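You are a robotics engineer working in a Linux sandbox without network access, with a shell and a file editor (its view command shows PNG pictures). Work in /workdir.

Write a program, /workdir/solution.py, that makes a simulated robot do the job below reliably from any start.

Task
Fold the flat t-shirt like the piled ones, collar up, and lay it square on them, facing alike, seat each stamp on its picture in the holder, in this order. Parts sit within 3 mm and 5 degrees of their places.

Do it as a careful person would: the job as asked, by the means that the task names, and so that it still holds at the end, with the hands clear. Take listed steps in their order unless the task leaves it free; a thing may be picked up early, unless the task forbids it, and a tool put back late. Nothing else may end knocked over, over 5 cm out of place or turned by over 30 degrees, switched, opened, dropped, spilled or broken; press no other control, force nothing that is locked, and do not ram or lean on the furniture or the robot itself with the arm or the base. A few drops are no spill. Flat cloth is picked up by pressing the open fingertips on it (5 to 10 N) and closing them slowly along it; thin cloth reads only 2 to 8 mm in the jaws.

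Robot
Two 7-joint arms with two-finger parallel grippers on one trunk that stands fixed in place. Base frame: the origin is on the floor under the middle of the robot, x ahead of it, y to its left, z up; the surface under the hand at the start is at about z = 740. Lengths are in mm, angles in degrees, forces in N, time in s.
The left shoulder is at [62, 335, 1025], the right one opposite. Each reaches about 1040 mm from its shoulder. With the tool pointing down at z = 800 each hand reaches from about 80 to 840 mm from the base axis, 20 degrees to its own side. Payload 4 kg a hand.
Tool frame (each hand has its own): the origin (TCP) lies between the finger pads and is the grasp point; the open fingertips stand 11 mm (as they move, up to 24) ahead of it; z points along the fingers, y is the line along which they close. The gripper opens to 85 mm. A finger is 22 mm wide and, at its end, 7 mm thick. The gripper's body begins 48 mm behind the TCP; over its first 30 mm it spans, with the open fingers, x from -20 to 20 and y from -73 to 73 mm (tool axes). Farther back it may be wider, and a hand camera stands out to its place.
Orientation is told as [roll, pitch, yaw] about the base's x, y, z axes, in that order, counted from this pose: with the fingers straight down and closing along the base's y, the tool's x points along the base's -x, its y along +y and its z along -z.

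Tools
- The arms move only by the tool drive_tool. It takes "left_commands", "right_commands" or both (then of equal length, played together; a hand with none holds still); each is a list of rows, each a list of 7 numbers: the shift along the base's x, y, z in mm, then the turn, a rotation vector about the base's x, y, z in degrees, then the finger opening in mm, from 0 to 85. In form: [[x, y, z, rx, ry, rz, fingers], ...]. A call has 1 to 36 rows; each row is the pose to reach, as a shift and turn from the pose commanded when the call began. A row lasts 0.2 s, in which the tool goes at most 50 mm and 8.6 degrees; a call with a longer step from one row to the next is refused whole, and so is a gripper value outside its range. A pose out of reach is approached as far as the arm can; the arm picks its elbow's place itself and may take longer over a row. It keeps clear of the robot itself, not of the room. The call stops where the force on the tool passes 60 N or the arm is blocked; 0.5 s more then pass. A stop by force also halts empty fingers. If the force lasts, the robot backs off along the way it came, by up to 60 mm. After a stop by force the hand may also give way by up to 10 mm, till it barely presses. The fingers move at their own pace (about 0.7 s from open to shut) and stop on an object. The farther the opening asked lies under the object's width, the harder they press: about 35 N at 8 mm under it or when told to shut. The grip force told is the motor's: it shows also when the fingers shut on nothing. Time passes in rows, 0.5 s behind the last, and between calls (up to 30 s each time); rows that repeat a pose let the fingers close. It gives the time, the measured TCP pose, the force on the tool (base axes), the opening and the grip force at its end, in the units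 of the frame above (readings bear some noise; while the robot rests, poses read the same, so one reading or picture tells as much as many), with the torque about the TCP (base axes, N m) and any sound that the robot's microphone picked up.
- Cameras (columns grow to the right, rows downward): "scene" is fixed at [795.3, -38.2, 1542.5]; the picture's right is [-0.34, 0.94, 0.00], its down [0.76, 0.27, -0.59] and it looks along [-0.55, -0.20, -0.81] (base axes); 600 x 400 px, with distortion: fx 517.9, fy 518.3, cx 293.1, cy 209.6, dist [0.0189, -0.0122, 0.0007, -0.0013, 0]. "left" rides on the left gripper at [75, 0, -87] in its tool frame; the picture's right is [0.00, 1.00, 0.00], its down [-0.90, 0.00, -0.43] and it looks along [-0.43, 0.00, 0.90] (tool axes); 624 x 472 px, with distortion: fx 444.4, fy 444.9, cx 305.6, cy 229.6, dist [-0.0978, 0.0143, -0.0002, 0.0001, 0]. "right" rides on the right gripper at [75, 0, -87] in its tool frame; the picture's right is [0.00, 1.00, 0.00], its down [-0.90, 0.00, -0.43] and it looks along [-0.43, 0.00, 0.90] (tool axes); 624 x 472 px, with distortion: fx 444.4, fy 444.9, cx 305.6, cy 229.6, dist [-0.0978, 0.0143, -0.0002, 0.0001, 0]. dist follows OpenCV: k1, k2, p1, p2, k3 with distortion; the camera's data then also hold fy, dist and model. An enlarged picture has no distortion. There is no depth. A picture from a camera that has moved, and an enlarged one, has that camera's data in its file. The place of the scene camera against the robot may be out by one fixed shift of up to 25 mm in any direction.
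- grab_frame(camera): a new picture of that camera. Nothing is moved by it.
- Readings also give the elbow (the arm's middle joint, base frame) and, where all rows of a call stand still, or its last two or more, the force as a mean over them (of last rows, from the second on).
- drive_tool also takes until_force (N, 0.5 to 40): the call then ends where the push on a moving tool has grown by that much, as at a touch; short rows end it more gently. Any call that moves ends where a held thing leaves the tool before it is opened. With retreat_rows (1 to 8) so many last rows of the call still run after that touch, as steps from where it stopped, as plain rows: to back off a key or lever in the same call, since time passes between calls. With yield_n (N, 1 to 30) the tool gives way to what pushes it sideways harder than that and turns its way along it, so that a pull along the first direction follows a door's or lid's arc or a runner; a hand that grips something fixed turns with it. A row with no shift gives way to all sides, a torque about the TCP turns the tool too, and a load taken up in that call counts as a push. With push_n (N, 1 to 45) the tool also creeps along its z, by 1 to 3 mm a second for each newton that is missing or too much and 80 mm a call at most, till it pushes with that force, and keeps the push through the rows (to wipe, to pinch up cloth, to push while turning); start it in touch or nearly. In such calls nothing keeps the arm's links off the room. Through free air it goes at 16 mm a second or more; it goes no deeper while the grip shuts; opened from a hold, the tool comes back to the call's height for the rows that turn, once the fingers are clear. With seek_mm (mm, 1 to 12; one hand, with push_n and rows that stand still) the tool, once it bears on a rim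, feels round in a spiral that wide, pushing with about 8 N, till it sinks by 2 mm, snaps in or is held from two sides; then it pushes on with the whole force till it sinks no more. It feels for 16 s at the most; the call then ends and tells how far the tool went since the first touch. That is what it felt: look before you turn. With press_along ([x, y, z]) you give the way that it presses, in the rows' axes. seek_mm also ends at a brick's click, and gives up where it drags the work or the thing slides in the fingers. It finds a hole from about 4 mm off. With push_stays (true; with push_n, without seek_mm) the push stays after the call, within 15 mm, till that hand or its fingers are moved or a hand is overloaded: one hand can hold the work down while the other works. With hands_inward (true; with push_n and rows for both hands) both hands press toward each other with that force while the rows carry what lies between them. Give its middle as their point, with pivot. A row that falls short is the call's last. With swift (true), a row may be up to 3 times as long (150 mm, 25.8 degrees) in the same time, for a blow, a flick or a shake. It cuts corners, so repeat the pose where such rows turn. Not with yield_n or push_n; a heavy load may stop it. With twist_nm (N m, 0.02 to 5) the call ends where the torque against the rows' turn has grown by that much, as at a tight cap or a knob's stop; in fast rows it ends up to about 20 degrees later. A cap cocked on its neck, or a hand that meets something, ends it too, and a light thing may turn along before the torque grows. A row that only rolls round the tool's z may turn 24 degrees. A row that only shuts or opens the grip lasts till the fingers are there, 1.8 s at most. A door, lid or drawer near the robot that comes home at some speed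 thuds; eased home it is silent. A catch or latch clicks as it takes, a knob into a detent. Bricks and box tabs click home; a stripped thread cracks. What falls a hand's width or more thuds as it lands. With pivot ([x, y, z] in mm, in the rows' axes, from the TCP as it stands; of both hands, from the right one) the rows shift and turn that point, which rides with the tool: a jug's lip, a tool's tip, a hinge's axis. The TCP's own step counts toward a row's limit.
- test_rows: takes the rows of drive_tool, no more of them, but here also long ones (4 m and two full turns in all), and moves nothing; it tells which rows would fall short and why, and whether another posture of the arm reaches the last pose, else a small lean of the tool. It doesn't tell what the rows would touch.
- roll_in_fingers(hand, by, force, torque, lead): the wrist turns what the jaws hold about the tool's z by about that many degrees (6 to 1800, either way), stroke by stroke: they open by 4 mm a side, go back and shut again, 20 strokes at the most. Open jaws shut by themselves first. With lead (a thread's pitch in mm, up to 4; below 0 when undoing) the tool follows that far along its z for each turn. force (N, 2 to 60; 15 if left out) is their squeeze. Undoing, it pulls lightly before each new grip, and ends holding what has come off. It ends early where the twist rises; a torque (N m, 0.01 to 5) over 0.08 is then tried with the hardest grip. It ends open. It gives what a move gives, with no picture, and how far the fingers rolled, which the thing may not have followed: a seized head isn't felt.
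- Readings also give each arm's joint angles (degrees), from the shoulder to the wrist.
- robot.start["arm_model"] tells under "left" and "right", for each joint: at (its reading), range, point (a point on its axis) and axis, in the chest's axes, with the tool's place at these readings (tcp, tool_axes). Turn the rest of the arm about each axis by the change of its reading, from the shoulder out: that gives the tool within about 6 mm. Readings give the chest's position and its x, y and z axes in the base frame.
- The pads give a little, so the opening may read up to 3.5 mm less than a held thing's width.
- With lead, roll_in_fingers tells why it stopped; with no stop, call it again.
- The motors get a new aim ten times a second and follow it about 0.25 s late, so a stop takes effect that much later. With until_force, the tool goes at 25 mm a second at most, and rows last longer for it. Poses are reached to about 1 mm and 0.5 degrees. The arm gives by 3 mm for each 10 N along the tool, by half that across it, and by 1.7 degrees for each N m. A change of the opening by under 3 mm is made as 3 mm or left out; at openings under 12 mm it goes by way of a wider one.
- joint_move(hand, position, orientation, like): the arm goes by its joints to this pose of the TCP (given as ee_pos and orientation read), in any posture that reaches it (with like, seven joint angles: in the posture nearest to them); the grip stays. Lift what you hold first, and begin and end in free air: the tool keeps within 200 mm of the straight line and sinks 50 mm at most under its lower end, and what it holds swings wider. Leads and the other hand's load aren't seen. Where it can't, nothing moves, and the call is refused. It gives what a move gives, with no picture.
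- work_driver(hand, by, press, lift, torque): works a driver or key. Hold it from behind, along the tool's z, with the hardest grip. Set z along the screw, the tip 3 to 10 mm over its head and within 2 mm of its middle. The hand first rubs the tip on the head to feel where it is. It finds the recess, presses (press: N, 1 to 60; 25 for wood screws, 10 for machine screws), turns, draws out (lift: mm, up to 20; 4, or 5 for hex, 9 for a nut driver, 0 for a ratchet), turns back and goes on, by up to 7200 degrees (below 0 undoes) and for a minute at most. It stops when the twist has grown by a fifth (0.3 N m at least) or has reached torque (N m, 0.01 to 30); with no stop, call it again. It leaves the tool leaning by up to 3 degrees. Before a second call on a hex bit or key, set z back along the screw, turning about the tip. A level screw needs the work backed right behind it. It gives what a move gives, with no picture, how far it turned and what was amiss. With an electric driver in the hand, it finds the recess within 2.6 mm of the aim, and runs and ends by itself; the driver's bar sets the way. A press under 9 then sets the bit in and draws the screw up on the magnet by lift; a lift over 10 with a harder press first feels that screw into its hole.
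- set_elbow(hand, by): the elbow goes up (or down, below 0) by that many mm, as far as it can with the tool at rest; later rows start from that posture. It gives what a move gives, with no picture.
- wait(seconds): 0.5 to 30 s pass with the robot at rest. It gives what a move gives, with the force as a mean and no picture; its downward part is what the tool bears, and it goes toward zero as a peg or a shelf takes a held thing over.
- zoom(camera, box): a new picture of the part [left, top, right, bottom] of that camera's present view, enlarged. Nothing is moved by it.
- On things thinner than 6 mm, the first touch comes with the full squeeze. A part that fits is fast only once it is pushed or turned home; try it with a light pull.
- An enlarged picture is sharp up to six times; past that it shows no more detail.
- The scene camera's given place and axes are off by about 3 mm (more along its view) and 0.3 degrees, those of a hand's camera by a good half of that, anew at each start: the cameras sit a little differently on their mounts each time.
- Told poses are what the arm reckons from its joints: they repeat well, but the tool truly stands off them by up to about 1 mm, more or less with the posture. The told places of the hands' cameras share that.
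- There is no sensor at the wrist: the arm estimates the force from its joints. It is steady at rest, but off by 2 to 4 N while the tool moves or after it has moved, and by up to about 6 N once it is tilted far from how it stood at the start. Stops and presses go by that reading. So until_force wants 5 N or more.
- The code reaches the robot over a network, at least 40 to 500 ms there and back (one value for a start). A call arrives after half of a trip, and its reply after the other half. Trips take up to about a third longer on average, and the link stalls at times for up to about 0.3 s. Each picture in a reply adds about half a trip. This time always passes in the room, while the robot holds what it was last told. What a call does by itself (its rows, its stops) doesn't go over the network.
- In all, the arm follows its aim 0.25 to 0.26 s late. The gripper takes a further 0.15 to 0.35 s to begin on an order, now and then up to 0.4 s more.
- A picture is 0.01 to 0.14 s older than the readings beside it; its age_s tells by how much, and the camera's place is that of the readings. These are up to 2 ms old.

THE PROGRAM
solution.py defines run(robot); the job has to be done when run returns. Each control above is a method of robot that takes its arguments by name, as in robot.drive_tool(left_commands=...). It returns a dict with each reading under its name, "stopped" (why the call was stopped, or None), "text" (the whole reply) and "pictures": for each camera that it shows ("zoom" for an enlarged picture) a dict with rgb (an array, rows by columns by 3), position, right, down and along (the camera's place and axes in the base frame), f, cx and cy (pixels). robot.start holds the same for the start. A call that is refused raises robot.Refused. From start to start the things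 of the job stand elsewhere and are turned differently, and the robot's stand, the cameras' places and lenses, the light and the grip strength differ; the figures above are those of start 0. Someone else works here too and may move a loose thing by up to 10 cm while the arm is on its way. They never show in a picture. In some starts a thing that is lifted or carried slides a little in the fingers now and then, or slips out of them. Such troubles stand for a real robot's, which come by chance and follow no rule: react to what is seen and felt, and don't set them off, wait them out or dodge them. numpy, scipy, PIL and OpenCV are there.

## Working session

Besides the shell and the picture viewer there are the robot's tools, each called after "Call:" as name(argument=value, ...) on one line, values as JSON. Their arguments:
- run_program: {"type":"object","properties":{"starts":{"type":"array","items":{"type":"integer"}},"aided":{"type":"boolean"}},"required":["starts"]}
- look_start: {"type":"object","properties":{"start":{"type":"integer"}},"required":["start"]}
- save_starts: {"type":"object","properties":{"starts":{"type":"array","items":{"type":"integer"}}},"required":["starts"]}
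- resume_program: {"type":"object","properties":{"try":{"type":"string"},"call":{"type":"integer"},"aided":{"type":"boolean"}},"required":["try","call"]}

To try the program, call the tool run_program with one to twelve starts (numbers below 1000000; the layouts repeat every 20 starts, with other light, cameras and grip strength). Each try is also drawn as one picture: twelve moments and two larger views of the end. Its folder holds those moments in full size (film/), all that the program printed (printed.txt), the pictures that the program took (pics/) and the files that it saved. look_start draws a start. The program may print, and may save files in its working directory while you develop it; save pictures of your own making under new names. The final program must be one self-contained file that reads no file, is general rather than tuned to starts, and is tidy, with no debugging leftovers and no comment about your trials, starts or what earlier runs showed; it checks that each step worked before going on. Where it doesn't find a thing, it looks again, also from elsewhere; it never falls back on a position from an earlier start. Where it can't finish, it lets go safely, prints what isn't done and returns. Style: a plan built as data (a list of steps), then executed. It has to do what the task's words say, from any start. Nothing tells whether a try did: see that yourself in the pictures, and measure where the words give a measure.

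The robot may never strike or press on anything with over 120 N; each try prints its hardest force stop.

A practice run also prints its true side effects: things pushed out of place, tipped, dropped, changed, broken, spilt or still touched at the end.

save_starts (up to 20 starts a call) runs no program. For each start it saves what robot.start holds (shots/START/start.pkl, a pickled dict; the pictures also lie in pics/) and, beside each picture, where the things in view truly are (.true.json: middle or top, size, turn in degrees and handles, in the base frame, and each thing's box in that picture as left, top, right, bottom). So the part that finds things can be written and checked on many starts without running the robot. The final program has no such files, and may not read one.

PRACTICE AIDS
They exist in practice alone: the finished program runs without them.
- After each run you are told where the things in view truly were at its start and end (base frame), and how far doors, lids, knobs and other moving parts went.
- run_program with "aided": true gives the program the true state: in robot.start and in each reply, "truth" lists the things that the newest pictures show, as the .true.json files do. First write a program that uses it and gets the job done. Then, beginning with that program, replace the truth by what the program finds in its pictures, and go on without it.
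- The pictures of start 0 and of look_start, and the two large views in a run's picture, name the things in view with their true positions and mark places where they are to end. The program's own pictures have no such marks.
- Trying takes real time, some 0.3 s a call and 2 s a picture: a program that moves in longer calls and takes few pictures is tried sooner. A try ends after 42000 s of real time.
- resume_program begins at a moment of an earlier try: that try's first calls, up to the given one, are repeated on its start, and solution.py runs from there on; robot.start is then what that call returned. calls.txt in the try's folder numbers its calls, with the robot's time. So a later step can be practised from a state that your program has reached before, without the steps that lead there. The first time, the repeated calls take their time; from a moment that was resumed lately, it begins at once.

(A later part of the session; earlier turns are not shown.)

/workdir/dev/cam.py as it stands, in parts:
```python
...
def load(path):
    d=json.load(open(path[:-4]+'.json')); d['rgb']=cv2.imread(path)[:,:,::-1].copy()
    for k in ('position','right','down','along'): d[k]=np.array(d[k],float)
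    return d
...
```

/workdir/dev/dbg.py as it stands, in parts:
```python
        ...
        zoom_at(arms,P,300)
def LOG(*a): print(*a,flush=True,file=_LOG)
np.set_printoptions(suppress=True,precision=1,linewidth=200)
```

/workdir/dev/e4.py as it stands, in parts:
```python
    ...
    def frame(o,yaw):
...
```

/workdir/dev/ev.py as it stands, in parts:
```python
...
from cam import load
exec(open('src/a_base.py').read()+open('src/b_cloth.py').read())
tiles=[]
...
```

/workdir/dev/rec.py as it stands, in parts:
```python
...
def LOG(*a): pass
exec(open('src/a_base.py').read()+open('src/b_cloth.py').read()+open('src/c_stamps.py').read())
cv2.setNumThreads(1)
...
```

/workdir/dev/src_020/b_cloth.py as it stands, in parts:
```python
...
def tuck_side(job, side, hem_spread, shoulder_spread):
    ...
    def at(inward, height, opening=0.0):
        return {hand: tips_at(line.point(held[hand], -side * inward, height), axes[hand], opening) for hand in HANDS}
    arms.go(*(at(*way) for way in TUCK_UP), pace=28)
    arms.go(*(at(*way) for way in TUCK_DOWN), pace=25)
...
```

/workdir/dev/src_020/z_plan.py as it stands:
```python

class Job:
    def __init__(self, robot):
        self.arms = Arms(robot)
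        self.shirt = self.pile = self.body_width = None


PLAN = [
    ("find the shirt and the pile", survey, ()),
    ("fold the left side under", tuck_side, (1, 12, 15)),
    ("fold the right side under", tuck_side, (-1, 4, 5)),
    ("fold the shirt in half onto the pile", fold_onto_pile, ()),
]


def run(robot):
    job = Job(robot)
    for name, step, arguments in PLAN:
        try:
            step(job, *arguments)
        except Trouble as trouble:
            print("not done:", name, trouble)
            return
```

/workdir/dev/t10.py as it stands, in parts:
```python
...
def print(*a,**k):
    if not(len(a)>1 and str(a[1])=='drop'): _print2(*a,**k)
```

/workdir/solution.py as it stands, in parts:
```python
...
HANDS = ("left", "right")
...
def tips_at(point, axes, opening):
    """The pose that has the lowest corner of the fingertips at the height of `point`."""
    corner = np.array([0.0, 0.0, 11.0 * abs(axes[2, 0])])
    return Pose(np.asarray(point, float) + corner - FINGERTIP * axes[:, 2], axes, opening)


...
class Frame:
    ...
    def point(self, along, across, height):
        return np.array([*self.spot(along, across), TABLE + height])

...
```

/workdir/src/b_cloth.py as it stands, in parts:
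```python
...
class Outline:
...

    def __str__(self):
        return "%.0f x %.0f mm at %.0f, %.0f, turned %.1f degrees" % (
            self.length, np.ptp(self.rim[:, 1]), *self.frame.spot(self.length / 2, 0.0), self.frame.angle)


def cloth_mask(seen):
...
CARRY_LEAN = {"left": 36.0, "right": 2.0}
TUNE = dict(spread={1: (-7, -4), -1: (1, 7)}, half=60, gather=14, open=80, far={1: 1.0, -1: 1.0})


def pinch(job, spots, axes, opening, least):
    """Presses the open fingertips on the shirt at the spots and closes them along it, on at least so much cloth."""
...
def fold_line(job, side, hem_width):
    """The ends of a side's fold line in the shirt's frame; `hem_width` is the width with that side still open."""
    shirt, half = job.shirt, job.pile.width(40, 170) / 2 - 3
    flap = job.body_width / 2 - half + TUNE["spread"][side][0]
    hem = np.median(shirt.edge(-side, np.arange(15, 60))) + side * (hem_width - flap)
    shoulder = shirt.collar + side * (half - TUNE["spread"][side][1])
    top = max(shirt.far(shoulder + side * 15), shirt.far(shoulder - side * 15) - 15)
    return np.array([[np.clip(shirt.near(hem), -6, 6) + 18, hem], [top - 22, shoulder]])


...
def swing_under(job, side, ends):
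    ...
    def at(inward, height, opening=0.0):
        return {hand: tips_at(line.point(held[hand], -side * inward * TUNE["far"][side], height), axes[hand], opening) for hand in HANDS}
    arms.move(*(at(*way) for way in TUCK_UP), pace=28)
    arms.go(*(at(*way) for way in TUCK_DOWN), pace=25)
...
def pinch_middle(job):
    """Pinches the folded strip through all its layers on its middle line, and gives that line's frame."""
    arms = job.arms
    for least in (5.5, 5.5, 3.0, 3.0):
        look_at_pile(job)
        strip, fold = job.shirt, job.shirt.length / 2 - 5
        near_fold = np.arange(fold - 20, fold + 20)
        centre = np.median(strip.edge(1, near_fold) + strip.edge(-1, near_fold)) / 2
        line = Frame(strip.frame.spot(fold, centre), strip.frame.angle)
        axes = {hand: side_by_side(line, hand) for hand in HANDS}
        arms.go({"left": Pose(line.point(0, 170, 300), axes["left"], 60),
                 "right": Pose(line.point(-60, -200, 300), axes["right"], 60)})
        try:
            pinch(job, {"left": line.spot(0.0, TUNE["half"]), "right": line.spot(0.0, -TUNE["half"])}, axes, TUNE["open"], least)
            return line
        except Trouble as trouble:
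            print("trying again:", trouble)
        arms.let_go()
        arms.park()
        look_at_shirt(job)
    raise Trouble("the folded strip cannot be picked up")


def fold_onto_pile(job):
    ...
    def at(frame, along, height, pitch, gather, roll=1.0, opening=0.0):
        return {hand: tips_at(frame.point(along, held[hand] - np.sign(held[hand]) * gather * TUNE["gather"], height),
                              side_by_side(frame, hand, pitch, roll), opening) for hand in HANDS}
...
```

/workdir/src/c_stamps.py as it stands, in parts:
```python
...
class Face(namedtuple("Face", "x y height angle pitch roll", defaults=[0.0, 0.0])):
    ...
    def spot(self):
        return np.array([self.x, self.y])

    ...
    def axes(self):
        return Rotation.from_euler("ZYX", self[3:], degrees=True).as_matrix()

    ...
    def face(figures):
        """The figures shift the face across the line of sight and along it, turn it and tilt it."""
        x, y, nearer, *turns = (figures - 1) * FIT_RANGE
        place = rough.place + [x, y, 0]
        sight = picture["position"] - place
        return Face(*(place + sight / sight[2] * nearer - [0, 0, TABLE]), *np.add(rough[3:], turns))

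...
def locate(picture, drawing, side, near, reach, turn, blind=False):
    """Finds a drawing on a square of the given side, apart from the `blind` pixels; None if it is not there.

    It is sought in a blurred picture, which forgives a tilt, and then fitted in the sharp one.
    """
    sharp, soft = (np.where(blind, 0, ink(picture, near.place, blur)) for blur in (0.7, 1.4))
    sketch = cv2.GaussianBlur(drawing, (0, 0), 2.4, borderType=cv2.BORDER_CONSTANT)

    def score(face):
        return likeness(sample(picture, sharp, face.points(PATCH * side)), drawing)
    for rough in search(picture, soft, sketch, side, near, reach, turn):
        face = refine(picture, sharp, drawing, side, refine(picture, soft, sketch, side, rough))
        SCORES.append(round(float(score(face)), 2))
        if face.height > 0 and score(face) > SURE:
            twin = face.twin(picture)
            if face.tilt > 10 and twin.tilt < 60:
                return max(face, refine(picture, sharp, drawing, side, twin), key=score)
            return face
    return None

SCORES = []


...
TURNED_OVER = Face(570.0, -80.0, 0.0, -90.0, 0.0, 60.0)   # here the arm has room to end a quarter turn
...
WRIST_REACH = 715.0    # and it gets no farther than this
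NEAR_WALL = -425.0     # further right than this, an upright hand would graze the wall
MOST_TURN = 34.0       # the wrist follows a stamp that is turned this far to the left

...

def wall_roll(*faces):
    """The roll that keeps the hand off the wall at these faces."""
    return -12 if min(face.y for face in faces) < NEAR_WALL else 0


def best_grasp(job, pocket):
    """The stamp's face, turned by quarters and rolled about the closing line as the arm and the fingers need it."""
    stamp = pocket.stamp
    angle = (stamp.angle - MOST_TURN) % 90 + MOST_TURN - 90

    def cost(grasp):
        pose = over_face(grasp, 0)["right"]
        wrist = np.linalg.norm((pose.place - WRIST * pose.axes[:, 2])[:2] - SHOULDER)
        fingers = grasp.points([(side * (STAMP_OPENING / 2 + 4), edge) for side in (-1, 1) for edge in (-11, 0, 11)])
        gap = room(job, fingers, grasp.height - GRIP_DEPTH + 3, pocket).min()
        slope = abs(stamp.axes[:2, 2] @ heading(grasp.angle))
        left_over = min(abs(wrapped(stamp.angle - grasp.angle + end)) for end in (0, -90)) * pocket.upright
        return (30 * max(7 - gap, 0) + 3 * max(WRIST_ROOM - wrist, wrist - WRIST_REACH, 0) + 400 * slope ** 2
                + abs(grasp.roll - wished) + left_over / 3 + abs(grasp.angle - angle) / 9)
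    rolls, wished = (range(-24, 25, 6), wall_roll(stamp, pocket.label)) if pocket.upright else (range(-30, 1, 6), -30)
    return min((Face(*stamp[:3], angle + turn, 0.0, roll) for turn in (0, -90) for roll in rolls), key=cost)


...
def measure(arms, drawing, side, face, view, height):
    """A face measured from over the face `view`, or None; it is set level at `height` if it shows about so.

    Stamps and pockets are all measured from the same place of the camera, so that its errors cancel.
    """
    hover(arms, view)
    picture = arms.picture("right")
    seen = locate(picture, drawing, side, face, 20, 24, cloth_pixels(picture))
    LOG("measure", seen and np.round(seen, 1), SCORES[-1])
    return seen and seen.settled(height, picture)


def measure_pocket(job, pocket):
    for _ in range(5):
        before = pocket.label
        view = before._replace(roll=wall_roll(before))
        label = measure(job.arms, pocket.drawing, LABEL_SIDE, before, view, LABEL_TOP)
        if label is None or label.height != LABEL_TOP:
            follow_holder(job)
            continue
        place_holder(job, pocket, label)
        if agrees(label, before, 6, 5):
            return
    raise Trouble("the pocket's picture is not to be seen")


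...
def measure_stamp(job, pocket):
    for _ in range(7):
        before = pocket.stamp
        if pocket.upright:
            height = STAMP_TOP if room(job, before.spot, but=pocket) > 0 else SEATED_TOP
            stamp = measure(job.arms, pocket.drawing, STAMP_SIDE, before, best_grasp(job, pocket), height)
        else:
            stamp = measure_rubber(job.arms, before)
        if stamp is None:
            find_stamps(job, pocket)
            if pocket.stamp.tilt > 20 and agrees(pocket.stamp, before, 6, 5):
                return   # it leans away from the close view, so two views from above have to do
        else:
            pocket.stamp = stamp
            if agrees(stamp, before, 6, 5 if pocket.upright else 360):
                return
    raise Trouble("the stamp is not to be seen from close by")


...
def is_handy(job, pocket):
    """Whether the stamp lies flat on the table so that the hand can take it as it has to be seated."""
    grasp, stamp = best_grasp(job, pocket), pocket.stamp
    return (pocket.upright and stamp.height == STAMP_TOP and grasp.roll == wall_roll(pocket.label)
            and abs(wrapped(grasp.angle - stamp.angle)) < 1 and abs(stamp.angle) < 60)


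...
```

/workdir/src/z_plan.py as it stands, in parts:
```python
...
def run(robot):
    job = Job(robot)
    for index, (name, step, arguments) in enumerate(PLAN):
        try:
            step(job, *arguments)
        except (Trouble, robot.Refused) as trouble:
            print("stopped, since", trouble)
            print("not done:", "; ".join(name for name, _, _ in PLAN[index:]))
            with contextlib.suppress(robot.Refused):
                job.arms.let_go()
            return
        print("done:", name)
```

```bash
cd /workdir; python3 - <<'E'
import json,glob
for i in range(20):
    T={}
    for f in glob.glob(f'/workdir/shots/{i}/pics/*.true.json'):
        for t in json.load(open(f))['things']: T.setdefault(t['name'],t['centre'])
    print(i,T.get('blue stamp holder'),T.get('folded yellow t-shirt'))
E
for s in 0 1 4 5 11; do echo == $s; grep -v "#" runs/028_start$s/dbg.txt | awk '/DROP/{printf "%s : ",$0; d=1} /rubber/{if(d)printf "R "} /^measure/{m=$0} /^grasp/{if(d){print m; d=0}}'; done; grep -c seek runs/028*/dbg.txt
```

```text
0 [560.0, -350.0, 747.0] [352.0, -352.0, 771.0]
1 [560.0, -350.0, 747.0] [344.0, -342.0, 771.0]
2 [560.0, -350.0, 747.0] [359.0, -340.0, 771.0]
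3 [660.0, -350.0, 747.0] [465.0, -355.0, 771.0]
4 [560.0, -350.0, 747.0] [359.0, -355.0, 771.0]
5 [560.0, -350.0, 747.0] [346.0, -345.0, 771.0]
6 [660.0, -350.0, 747.0] [458.0, -348.0, 771.0]
7 [610.0, -350.0, 747.0] [390.0, -349.0, 771.0]
8 [560.0, -350.0, 747.0] [358.0, -347.0, 771.0]
9 [560.0, -350.0, 747.0] [347.0, -353.0, 771.0]
10 [660.0, -350.0, 747.0] [447.0, -357.0, 771.0]
11 [560.0, -400.0, 747.0] [355.0, -395.0, 771.0]
12 [560.0, -350.0, 747.0] [363.0, -362.0, 771.0]
13 [560.0, -350.0, 747.0] [352.0, -358.0, 771.0]
14 [560.0, -350.0, 747.0] [349.0, -344.0, 771.0]
15 [560.0, -400.0, 747.0] [365.0, -405.0, 771.0]
16 [610.0, -350.0, 747.0] [396.0, -346.0, 771.0]
17 [660.0, -350.0, 747.0] [465.0, -352.0, 771.0]
18 [560.0, -350.0, 747.0] [353.0, -362.0, 771.0]
19 [560.0, -350.0, 747.0] [363.0, -350.0, 771.0]
== 0
DROP 0 115 28.0 : measure [ 561.9 -295.    34.5    1.5   -0.3  -12.3] 0.99
DROP 0 51 28.0 : measure [ 561.4 -362.3   35.     4.    -0.1  -14.9] 0.99
DROP 0 11 28.0 : measure [ 559.9 -410.9   32.2    0.    -0.3   -4.9] 0.99
DROP 0 7 28.0 : measure [ 559.9 -409.6   30.2    0.4   -0.3    0.2] 0.99
DROP 0 146 28.0 : measure [ 561.3 -275.1   34.1   -0.6    0.    12.8] 0.99
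DROP 0 163 28.0 : measure [ 563.3 -236.5   30.6   -0.5    0.3  -41.7] 0.99
== 1
DROP 0 93 28.0 : measure [ 561.7 -336.3   31.4   -6.9    1.9   14.4] 0.99
DROP 0 169 28.0 : measure [ 560.7 -236.7   25.5    0.2   -0.1  -28.9] 0.99
DROP 0 29 28.0 : measure [ 562.6 -406.    30.1   -4.1    1.    11.2] 0.99
DROP 0 169 28.0 : measure [ 560.5 -239.9   26.5   -0.3    1.1  -35.2] 0.99
DROP 0 58 28.0 : measure [ 563.  -353.7   29.8    1.1   -0.1  -10.1] 0.99
DROP 0 78 28.0 : measure [ 562.5 -349.3   28.1   -0.    -0.1    5.2] 0.99
== 4
DROP 0 168 28.0 : measure [ 560.3 -238.1   23.2   -1.     0.2  -28.4] 0.99
DROP 0 93 28.0 : measure [ 560.8 -335.5   27.9    3.1   -1.1   15.9] 0.98
DROP 0 174 28.0 : measure [ 560.9 -232.2   21.     0.4   -0.8  -22.5] 0.99
DROP 0 18 28.0 : measure [ 561.6 -398.3   27.8    2.4   -0.9   15.7] 0.98
DROP 0 110 28.0 : measure [ 560.3 -322.1   29.6    1.3   -0.1    0. ] 0.99
DROP 0 70 28.0 : measure [ 561.5 -349.7   22.7    0.1   -0.2    0.1] 0.99
== 5
DROP 0 144 28.0 : measure [ 560.4 -286.9   28.9   -0.5   -0.1    5.6] 0.99
DROP 0 145 28.0 : measure [ 560.7 -275.9   31.9    1.6   -0.4   14.8] 0.98
DROP 0 94 28.0 : measure [ 560.2 -334.    32.6   -0.5    0.1   18.2] 0.98
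DROP 0 54 28.0 : measure [ 559.9 -361.9   31.8   -1.6   -0.2  -12.7] 0.99
DROP 0 13 28.0 : measure [ 561.1 -407.    31.1    1.3    0.    11.4] 0.99
DROP 0 71 28.0 : measure [ 561.3 -351.1   27.3    0.6    0.1    0.3] 0.99
== 11
DROP 0 26 28.0 : measure [ 558.2 -454.1   30.1    2.7   -0.8   12.9] 0.98
DROP 0 91 28.0 : measure [ 558.4 -386.7   30.9    1.5   -0.8   16.3] 0.97
DROP 0 109 28.0 : measure [ 557.2 -373.2   33.    -0.9   -0.     0. ] 0.99
DROP 0 9 28.0 : measure [ 553.3 -460.8   31.7   -3.9    5.6    1.6] 0.99
DROP 0 30 28.0 : measure [ 556.8 -451.2   30.6   -2.4    0.4   14.5] 0.97
DROP 0 166 28.0 : measure [ 559.  -310.6   33.    -0.7   -0.2    0.1] 0.99
runs/028_start0/dbg.txt:0
runs/028_start1/dbg.txt:0
runs/028_start11/dbg.txt:0
runs/028_start16/dbg.txt:0
runs/028_start2/dbg.txt:0
runs/028_start3/dbg.txt:0
runs/028_start4/dbg.txt:0
runs/028_start5/dbg.txt:0
runs/028_start6/dbg.txt:0
runs/028_start7/dbg.txt:0
runs/028_start8/dbg.txt:0
```

```bash
cd /workdir; python3 - <<'E'
def rep(a,b):
    global s
    assert s.count(a)==1,(s.count(a),a)
    s=s.replace(a,b)
p='src/c_stamps.py'; s=open(p).read()
rep('''NEAR_WALL = -425.0     # further right than this, an upright hand would graze the wall
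''','''NEAR_WALL = 76.0       # this far to the right of the pile's middle, an upright hand comes close to the wall
''')
rep('''def wall_roll(*faces):''','''def wall_roll(job, *faces):''')
rep('''min(face.y for face in faces) < NEAR_WALL''','''min(face.y for face in faces) < job.pile.middle[1] - NEAR_WALL''')
rep('''    rolls, wished = (range(-24, 25, 6), wall_roll(stamp, pocket.label)) if pocket.upright else (range(-30, 1, 6), -30)
''','''    if pocket.upright:
        rolls, wished = range(-24, 25, 6), wall_roll(job, stamp, pocket.label)
    else:
        rolls, wished = range(-30, 1, 6), TURNED_OVER.roll - 90
''')
rep('wall_roll(before)','wall_roll(job, before)')
rep('wall_roll(pocket.label)\n','wall_roll(job, pocket.label)\n')
rep('''    return None

SCORES = []
''','''    return None
''')
rep('''        SCORES.append(round(float(score(face)), 2))
''','''        LOG("score %.2f" % score(face), quiet=True)
''')
rep('''np.round(seen, 1), SCORES[-1])''','''np.round(seen, 1))''')
open(p,'w').write(s)
p='src/b_cloth.py'; s=open(p).read()
rep('''TUNE = dict(spread={1: (-7, -4), -1: (1, 7)}, half=60, gather=14, open=80, far={1: 1.0, -1: 1.0})
''','''SPREAD = {1: (-7, -4), -1: (1, 7)}           # how far outside its pinches each side's fold lands, at hem and shoulder
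HAND_SPACING = 120.0                         # of the two pinches on the strip's middle line
GATHER = 14.0                                # each hand draws in by this much while the strip hangs
''')
rep('TUNE["spread"][side][0]','SPREAD[side][0]'); rep('TUNE["spread"][side][1]','SPREAD[side][1]')
rep('''        return {hand: tips_at(line.point(held[hand], -side * inward * TUNE["far"][side], height), axes[hand], opening) for hand in HANDS}
''','''        return {hand: tips_at(line.point(held[hand], -side * inward, height), axes[hand], opening) for hand in HANDS}
''')
rep('''            pinch(job, {"left": line.spot(0.0, TUNE["half"]), "right": line.spot(0.0, -TUNE["half"])}, axes, TUNE["open"], least)
''','''            pinch(job, dict(zip(HANDS, line.spot(0.0, [HAND_SPACING / 2, -HAND_SPACING / 2]))), axes, 80, least)
''')
rep('TUNE["gather"]','GATHER')
open(p,'w').write(s)
E
sed -i 's/^def LOG(\*a): print(\*a,flush=True,file=_LOG)/def LOG(*a,quiet=False):\n    if not quiet: print(*a,flush=True,file=_LOG)/' dev/dbg.py
cat > build.sh <<'E'
#!/bin/sh
# no args = clean final build (LOG lines stripped); args = dev tails
cd /workdir
if [ $# -eq 0 ]; then cat src/*.py | grep -v '^ *LOG(' > solution.py; else cat src/*.py > solution.py; fi
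for f in "$@"; do cat dev/$f >> solution.py; done; python3 -m py_compile solution.py
E
./build.sh; python3 -m pyflakes solution.py 2>&1 | head; awk 'length>120{print FILENAME": "FNR": "length}' solution.py; python3 - <<'E'
import re,ast
s=open('/workdir/solution.py').read(); t=ast.parse(s)
names=set()
for n in ast.walk(t):
    if isinstance(n,(ast.FunctionDef,ast.ClassDef)): names.add(n.name)
for n in t.body:
    if isinstance(n,ast.Assign):
        for x in ast.walk(n.targets[0]):
            if isinstance(x,ast.Name): names.add(x.id)
print([n for n in names if len(re.findall(r'\b'+n+r'\b',s))<2])
E
wc solution.py; cat dev/ev.py
```

```text
python3.13: No module named pyflakes
['run', '__str__']
 1205  6813 56918 solution.py
"""usage: ev.py run -> dev/m.jpg rectified final views with the pile's rectangle"""
import sys,glob,re,json; sys.path.insert(0,'dev')
from cam import load
exec(open('src/a_base.py').read()+open('src/b_cloth.py').read())
tiles=[]
for d in sorted(glob.glob(f'runs/{sys.argv[1]}_*'),key=lambda d:int(d.split('start')[1])):
    t=open(d+'/dbg.txt').read()
    m=re.search(r'PILE (.*)',t)
    if not m: continue
    x,y,a,L,W=map(float,m.group(1).split()); F=Frame((x,y),a)
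    files=sorted(glob.glob(d+'/pics/*_right.png')); 
    m=re.search(r'FINAL (\d+)',t)
    p=[p for p in map(load,files) if abs(p['position'][2]-1170)<15][-1]
    u,v=np.meshgrid(np.arange(270,-40,-.8),np.arange(140,-140,-.8),indexing='ij')
    P=np.concatenate([F.spot(u,v),np.full(u.shape+(1,),TABLE+54)],-1)
    im=np.stack([sample(p,p['rgb'][...,c].astype(np.float32),P) for c in range(3)],-1)
    im=np.clip(im*200/np.percentile(im,95),0,255).astype(np.uint8).copy()
    px=lambda u,v:(int((140-v)/.8),int((270-u)/.8))
    cv2.rectangle(im,px(L/2+114.5,94.5),px(L/2-114.5,-94.5),(255,0,0),1)
    v=re.search(r'variant (.*)',t)
    cv2.putText(im,(v.group(1) if v else d[5:]).replace(' ',''),(2,14),0,.45,(0,0,255),1)
    tiles.append(im)
n=int(sys.argv[2]) if len(sys.argv)>2 else 5
while len(tiles)%n: tiles.append(np.zeros_like(tiles[0]))
cv2.imwrite('dev/m.jpg',np.vstack([np.hstack(tiles[i:i+n]) for i in range(0,len(tiles),n)])[...,::-1],[1,92])
```

```bash
cd /workdir; python3 - <<'E'
def rep(a,b):
    global s
    assert s.count(a)==1,(s.count(a),a)
    s=s.replace(a,b)
p='src/b_cloth.py'; s=open(p).read()
rep('''
    def __str__(self):
        return "%.0f x %.0f mm at %.0f, %.0f, turned %.1f degrees" % (
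            self.length, np.ptp(self.rim[:, 1]), *self.frame.spot(self.length / 2, 0.0), self.frame.angle)
''','')
open(p,'w').write(s)
open('dev/dbg.py','a').write('''Outline.__str__=lambda self:"%.0f x %.0f mm at %.0f, %.0f, turned %.1f degrees"%(self.length,np.ptp(self.rim[:,1]),*self.frame.spot(self.length/2,0.0),self.frame.angle)
''')
p='src/z_plan.py'; s=open(p).read()
rep("except (Trouble, robot.Refused) as trouble:","except Exception as trouble:")
open(p,'w').write(s)
E
./build.sh; grep -n "LOG\|TUNE\|SCORES" solution.py; tail -22 solution.py; cp solution.py dev/clean_029.txt
```

```text
    ("read the pictures in the holder", read_holder, ()),
    ("find the stamps", find_stamps, ()),
    ("seat the stamp of the right pocket", seat_stamp, (0,)),
    ("seat the stamp of the middle pocket", seat_stamp, (1,)),
    ("seat the stamp of the left pocket", seat_stamp, (2,)),
    ("check the stamps in the holder", check_holder, ()),
    ("take the hands clear", clear_hands, ()),
]


def run(robot):
    job = Job(robot)
    for index, (name, step, arguments) in enumerate(PLAN):
        try:
            step(job, *arguments)
        except Exception as trouble:
            print("stopped, since", trouble)
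            print("not done:", "; ".join(name for name, _, _ in PLAN[index:]))
            with contextlib.suppress(robot.Refused):
                job.arms.let_go()
            return
        print("done:", name)
```

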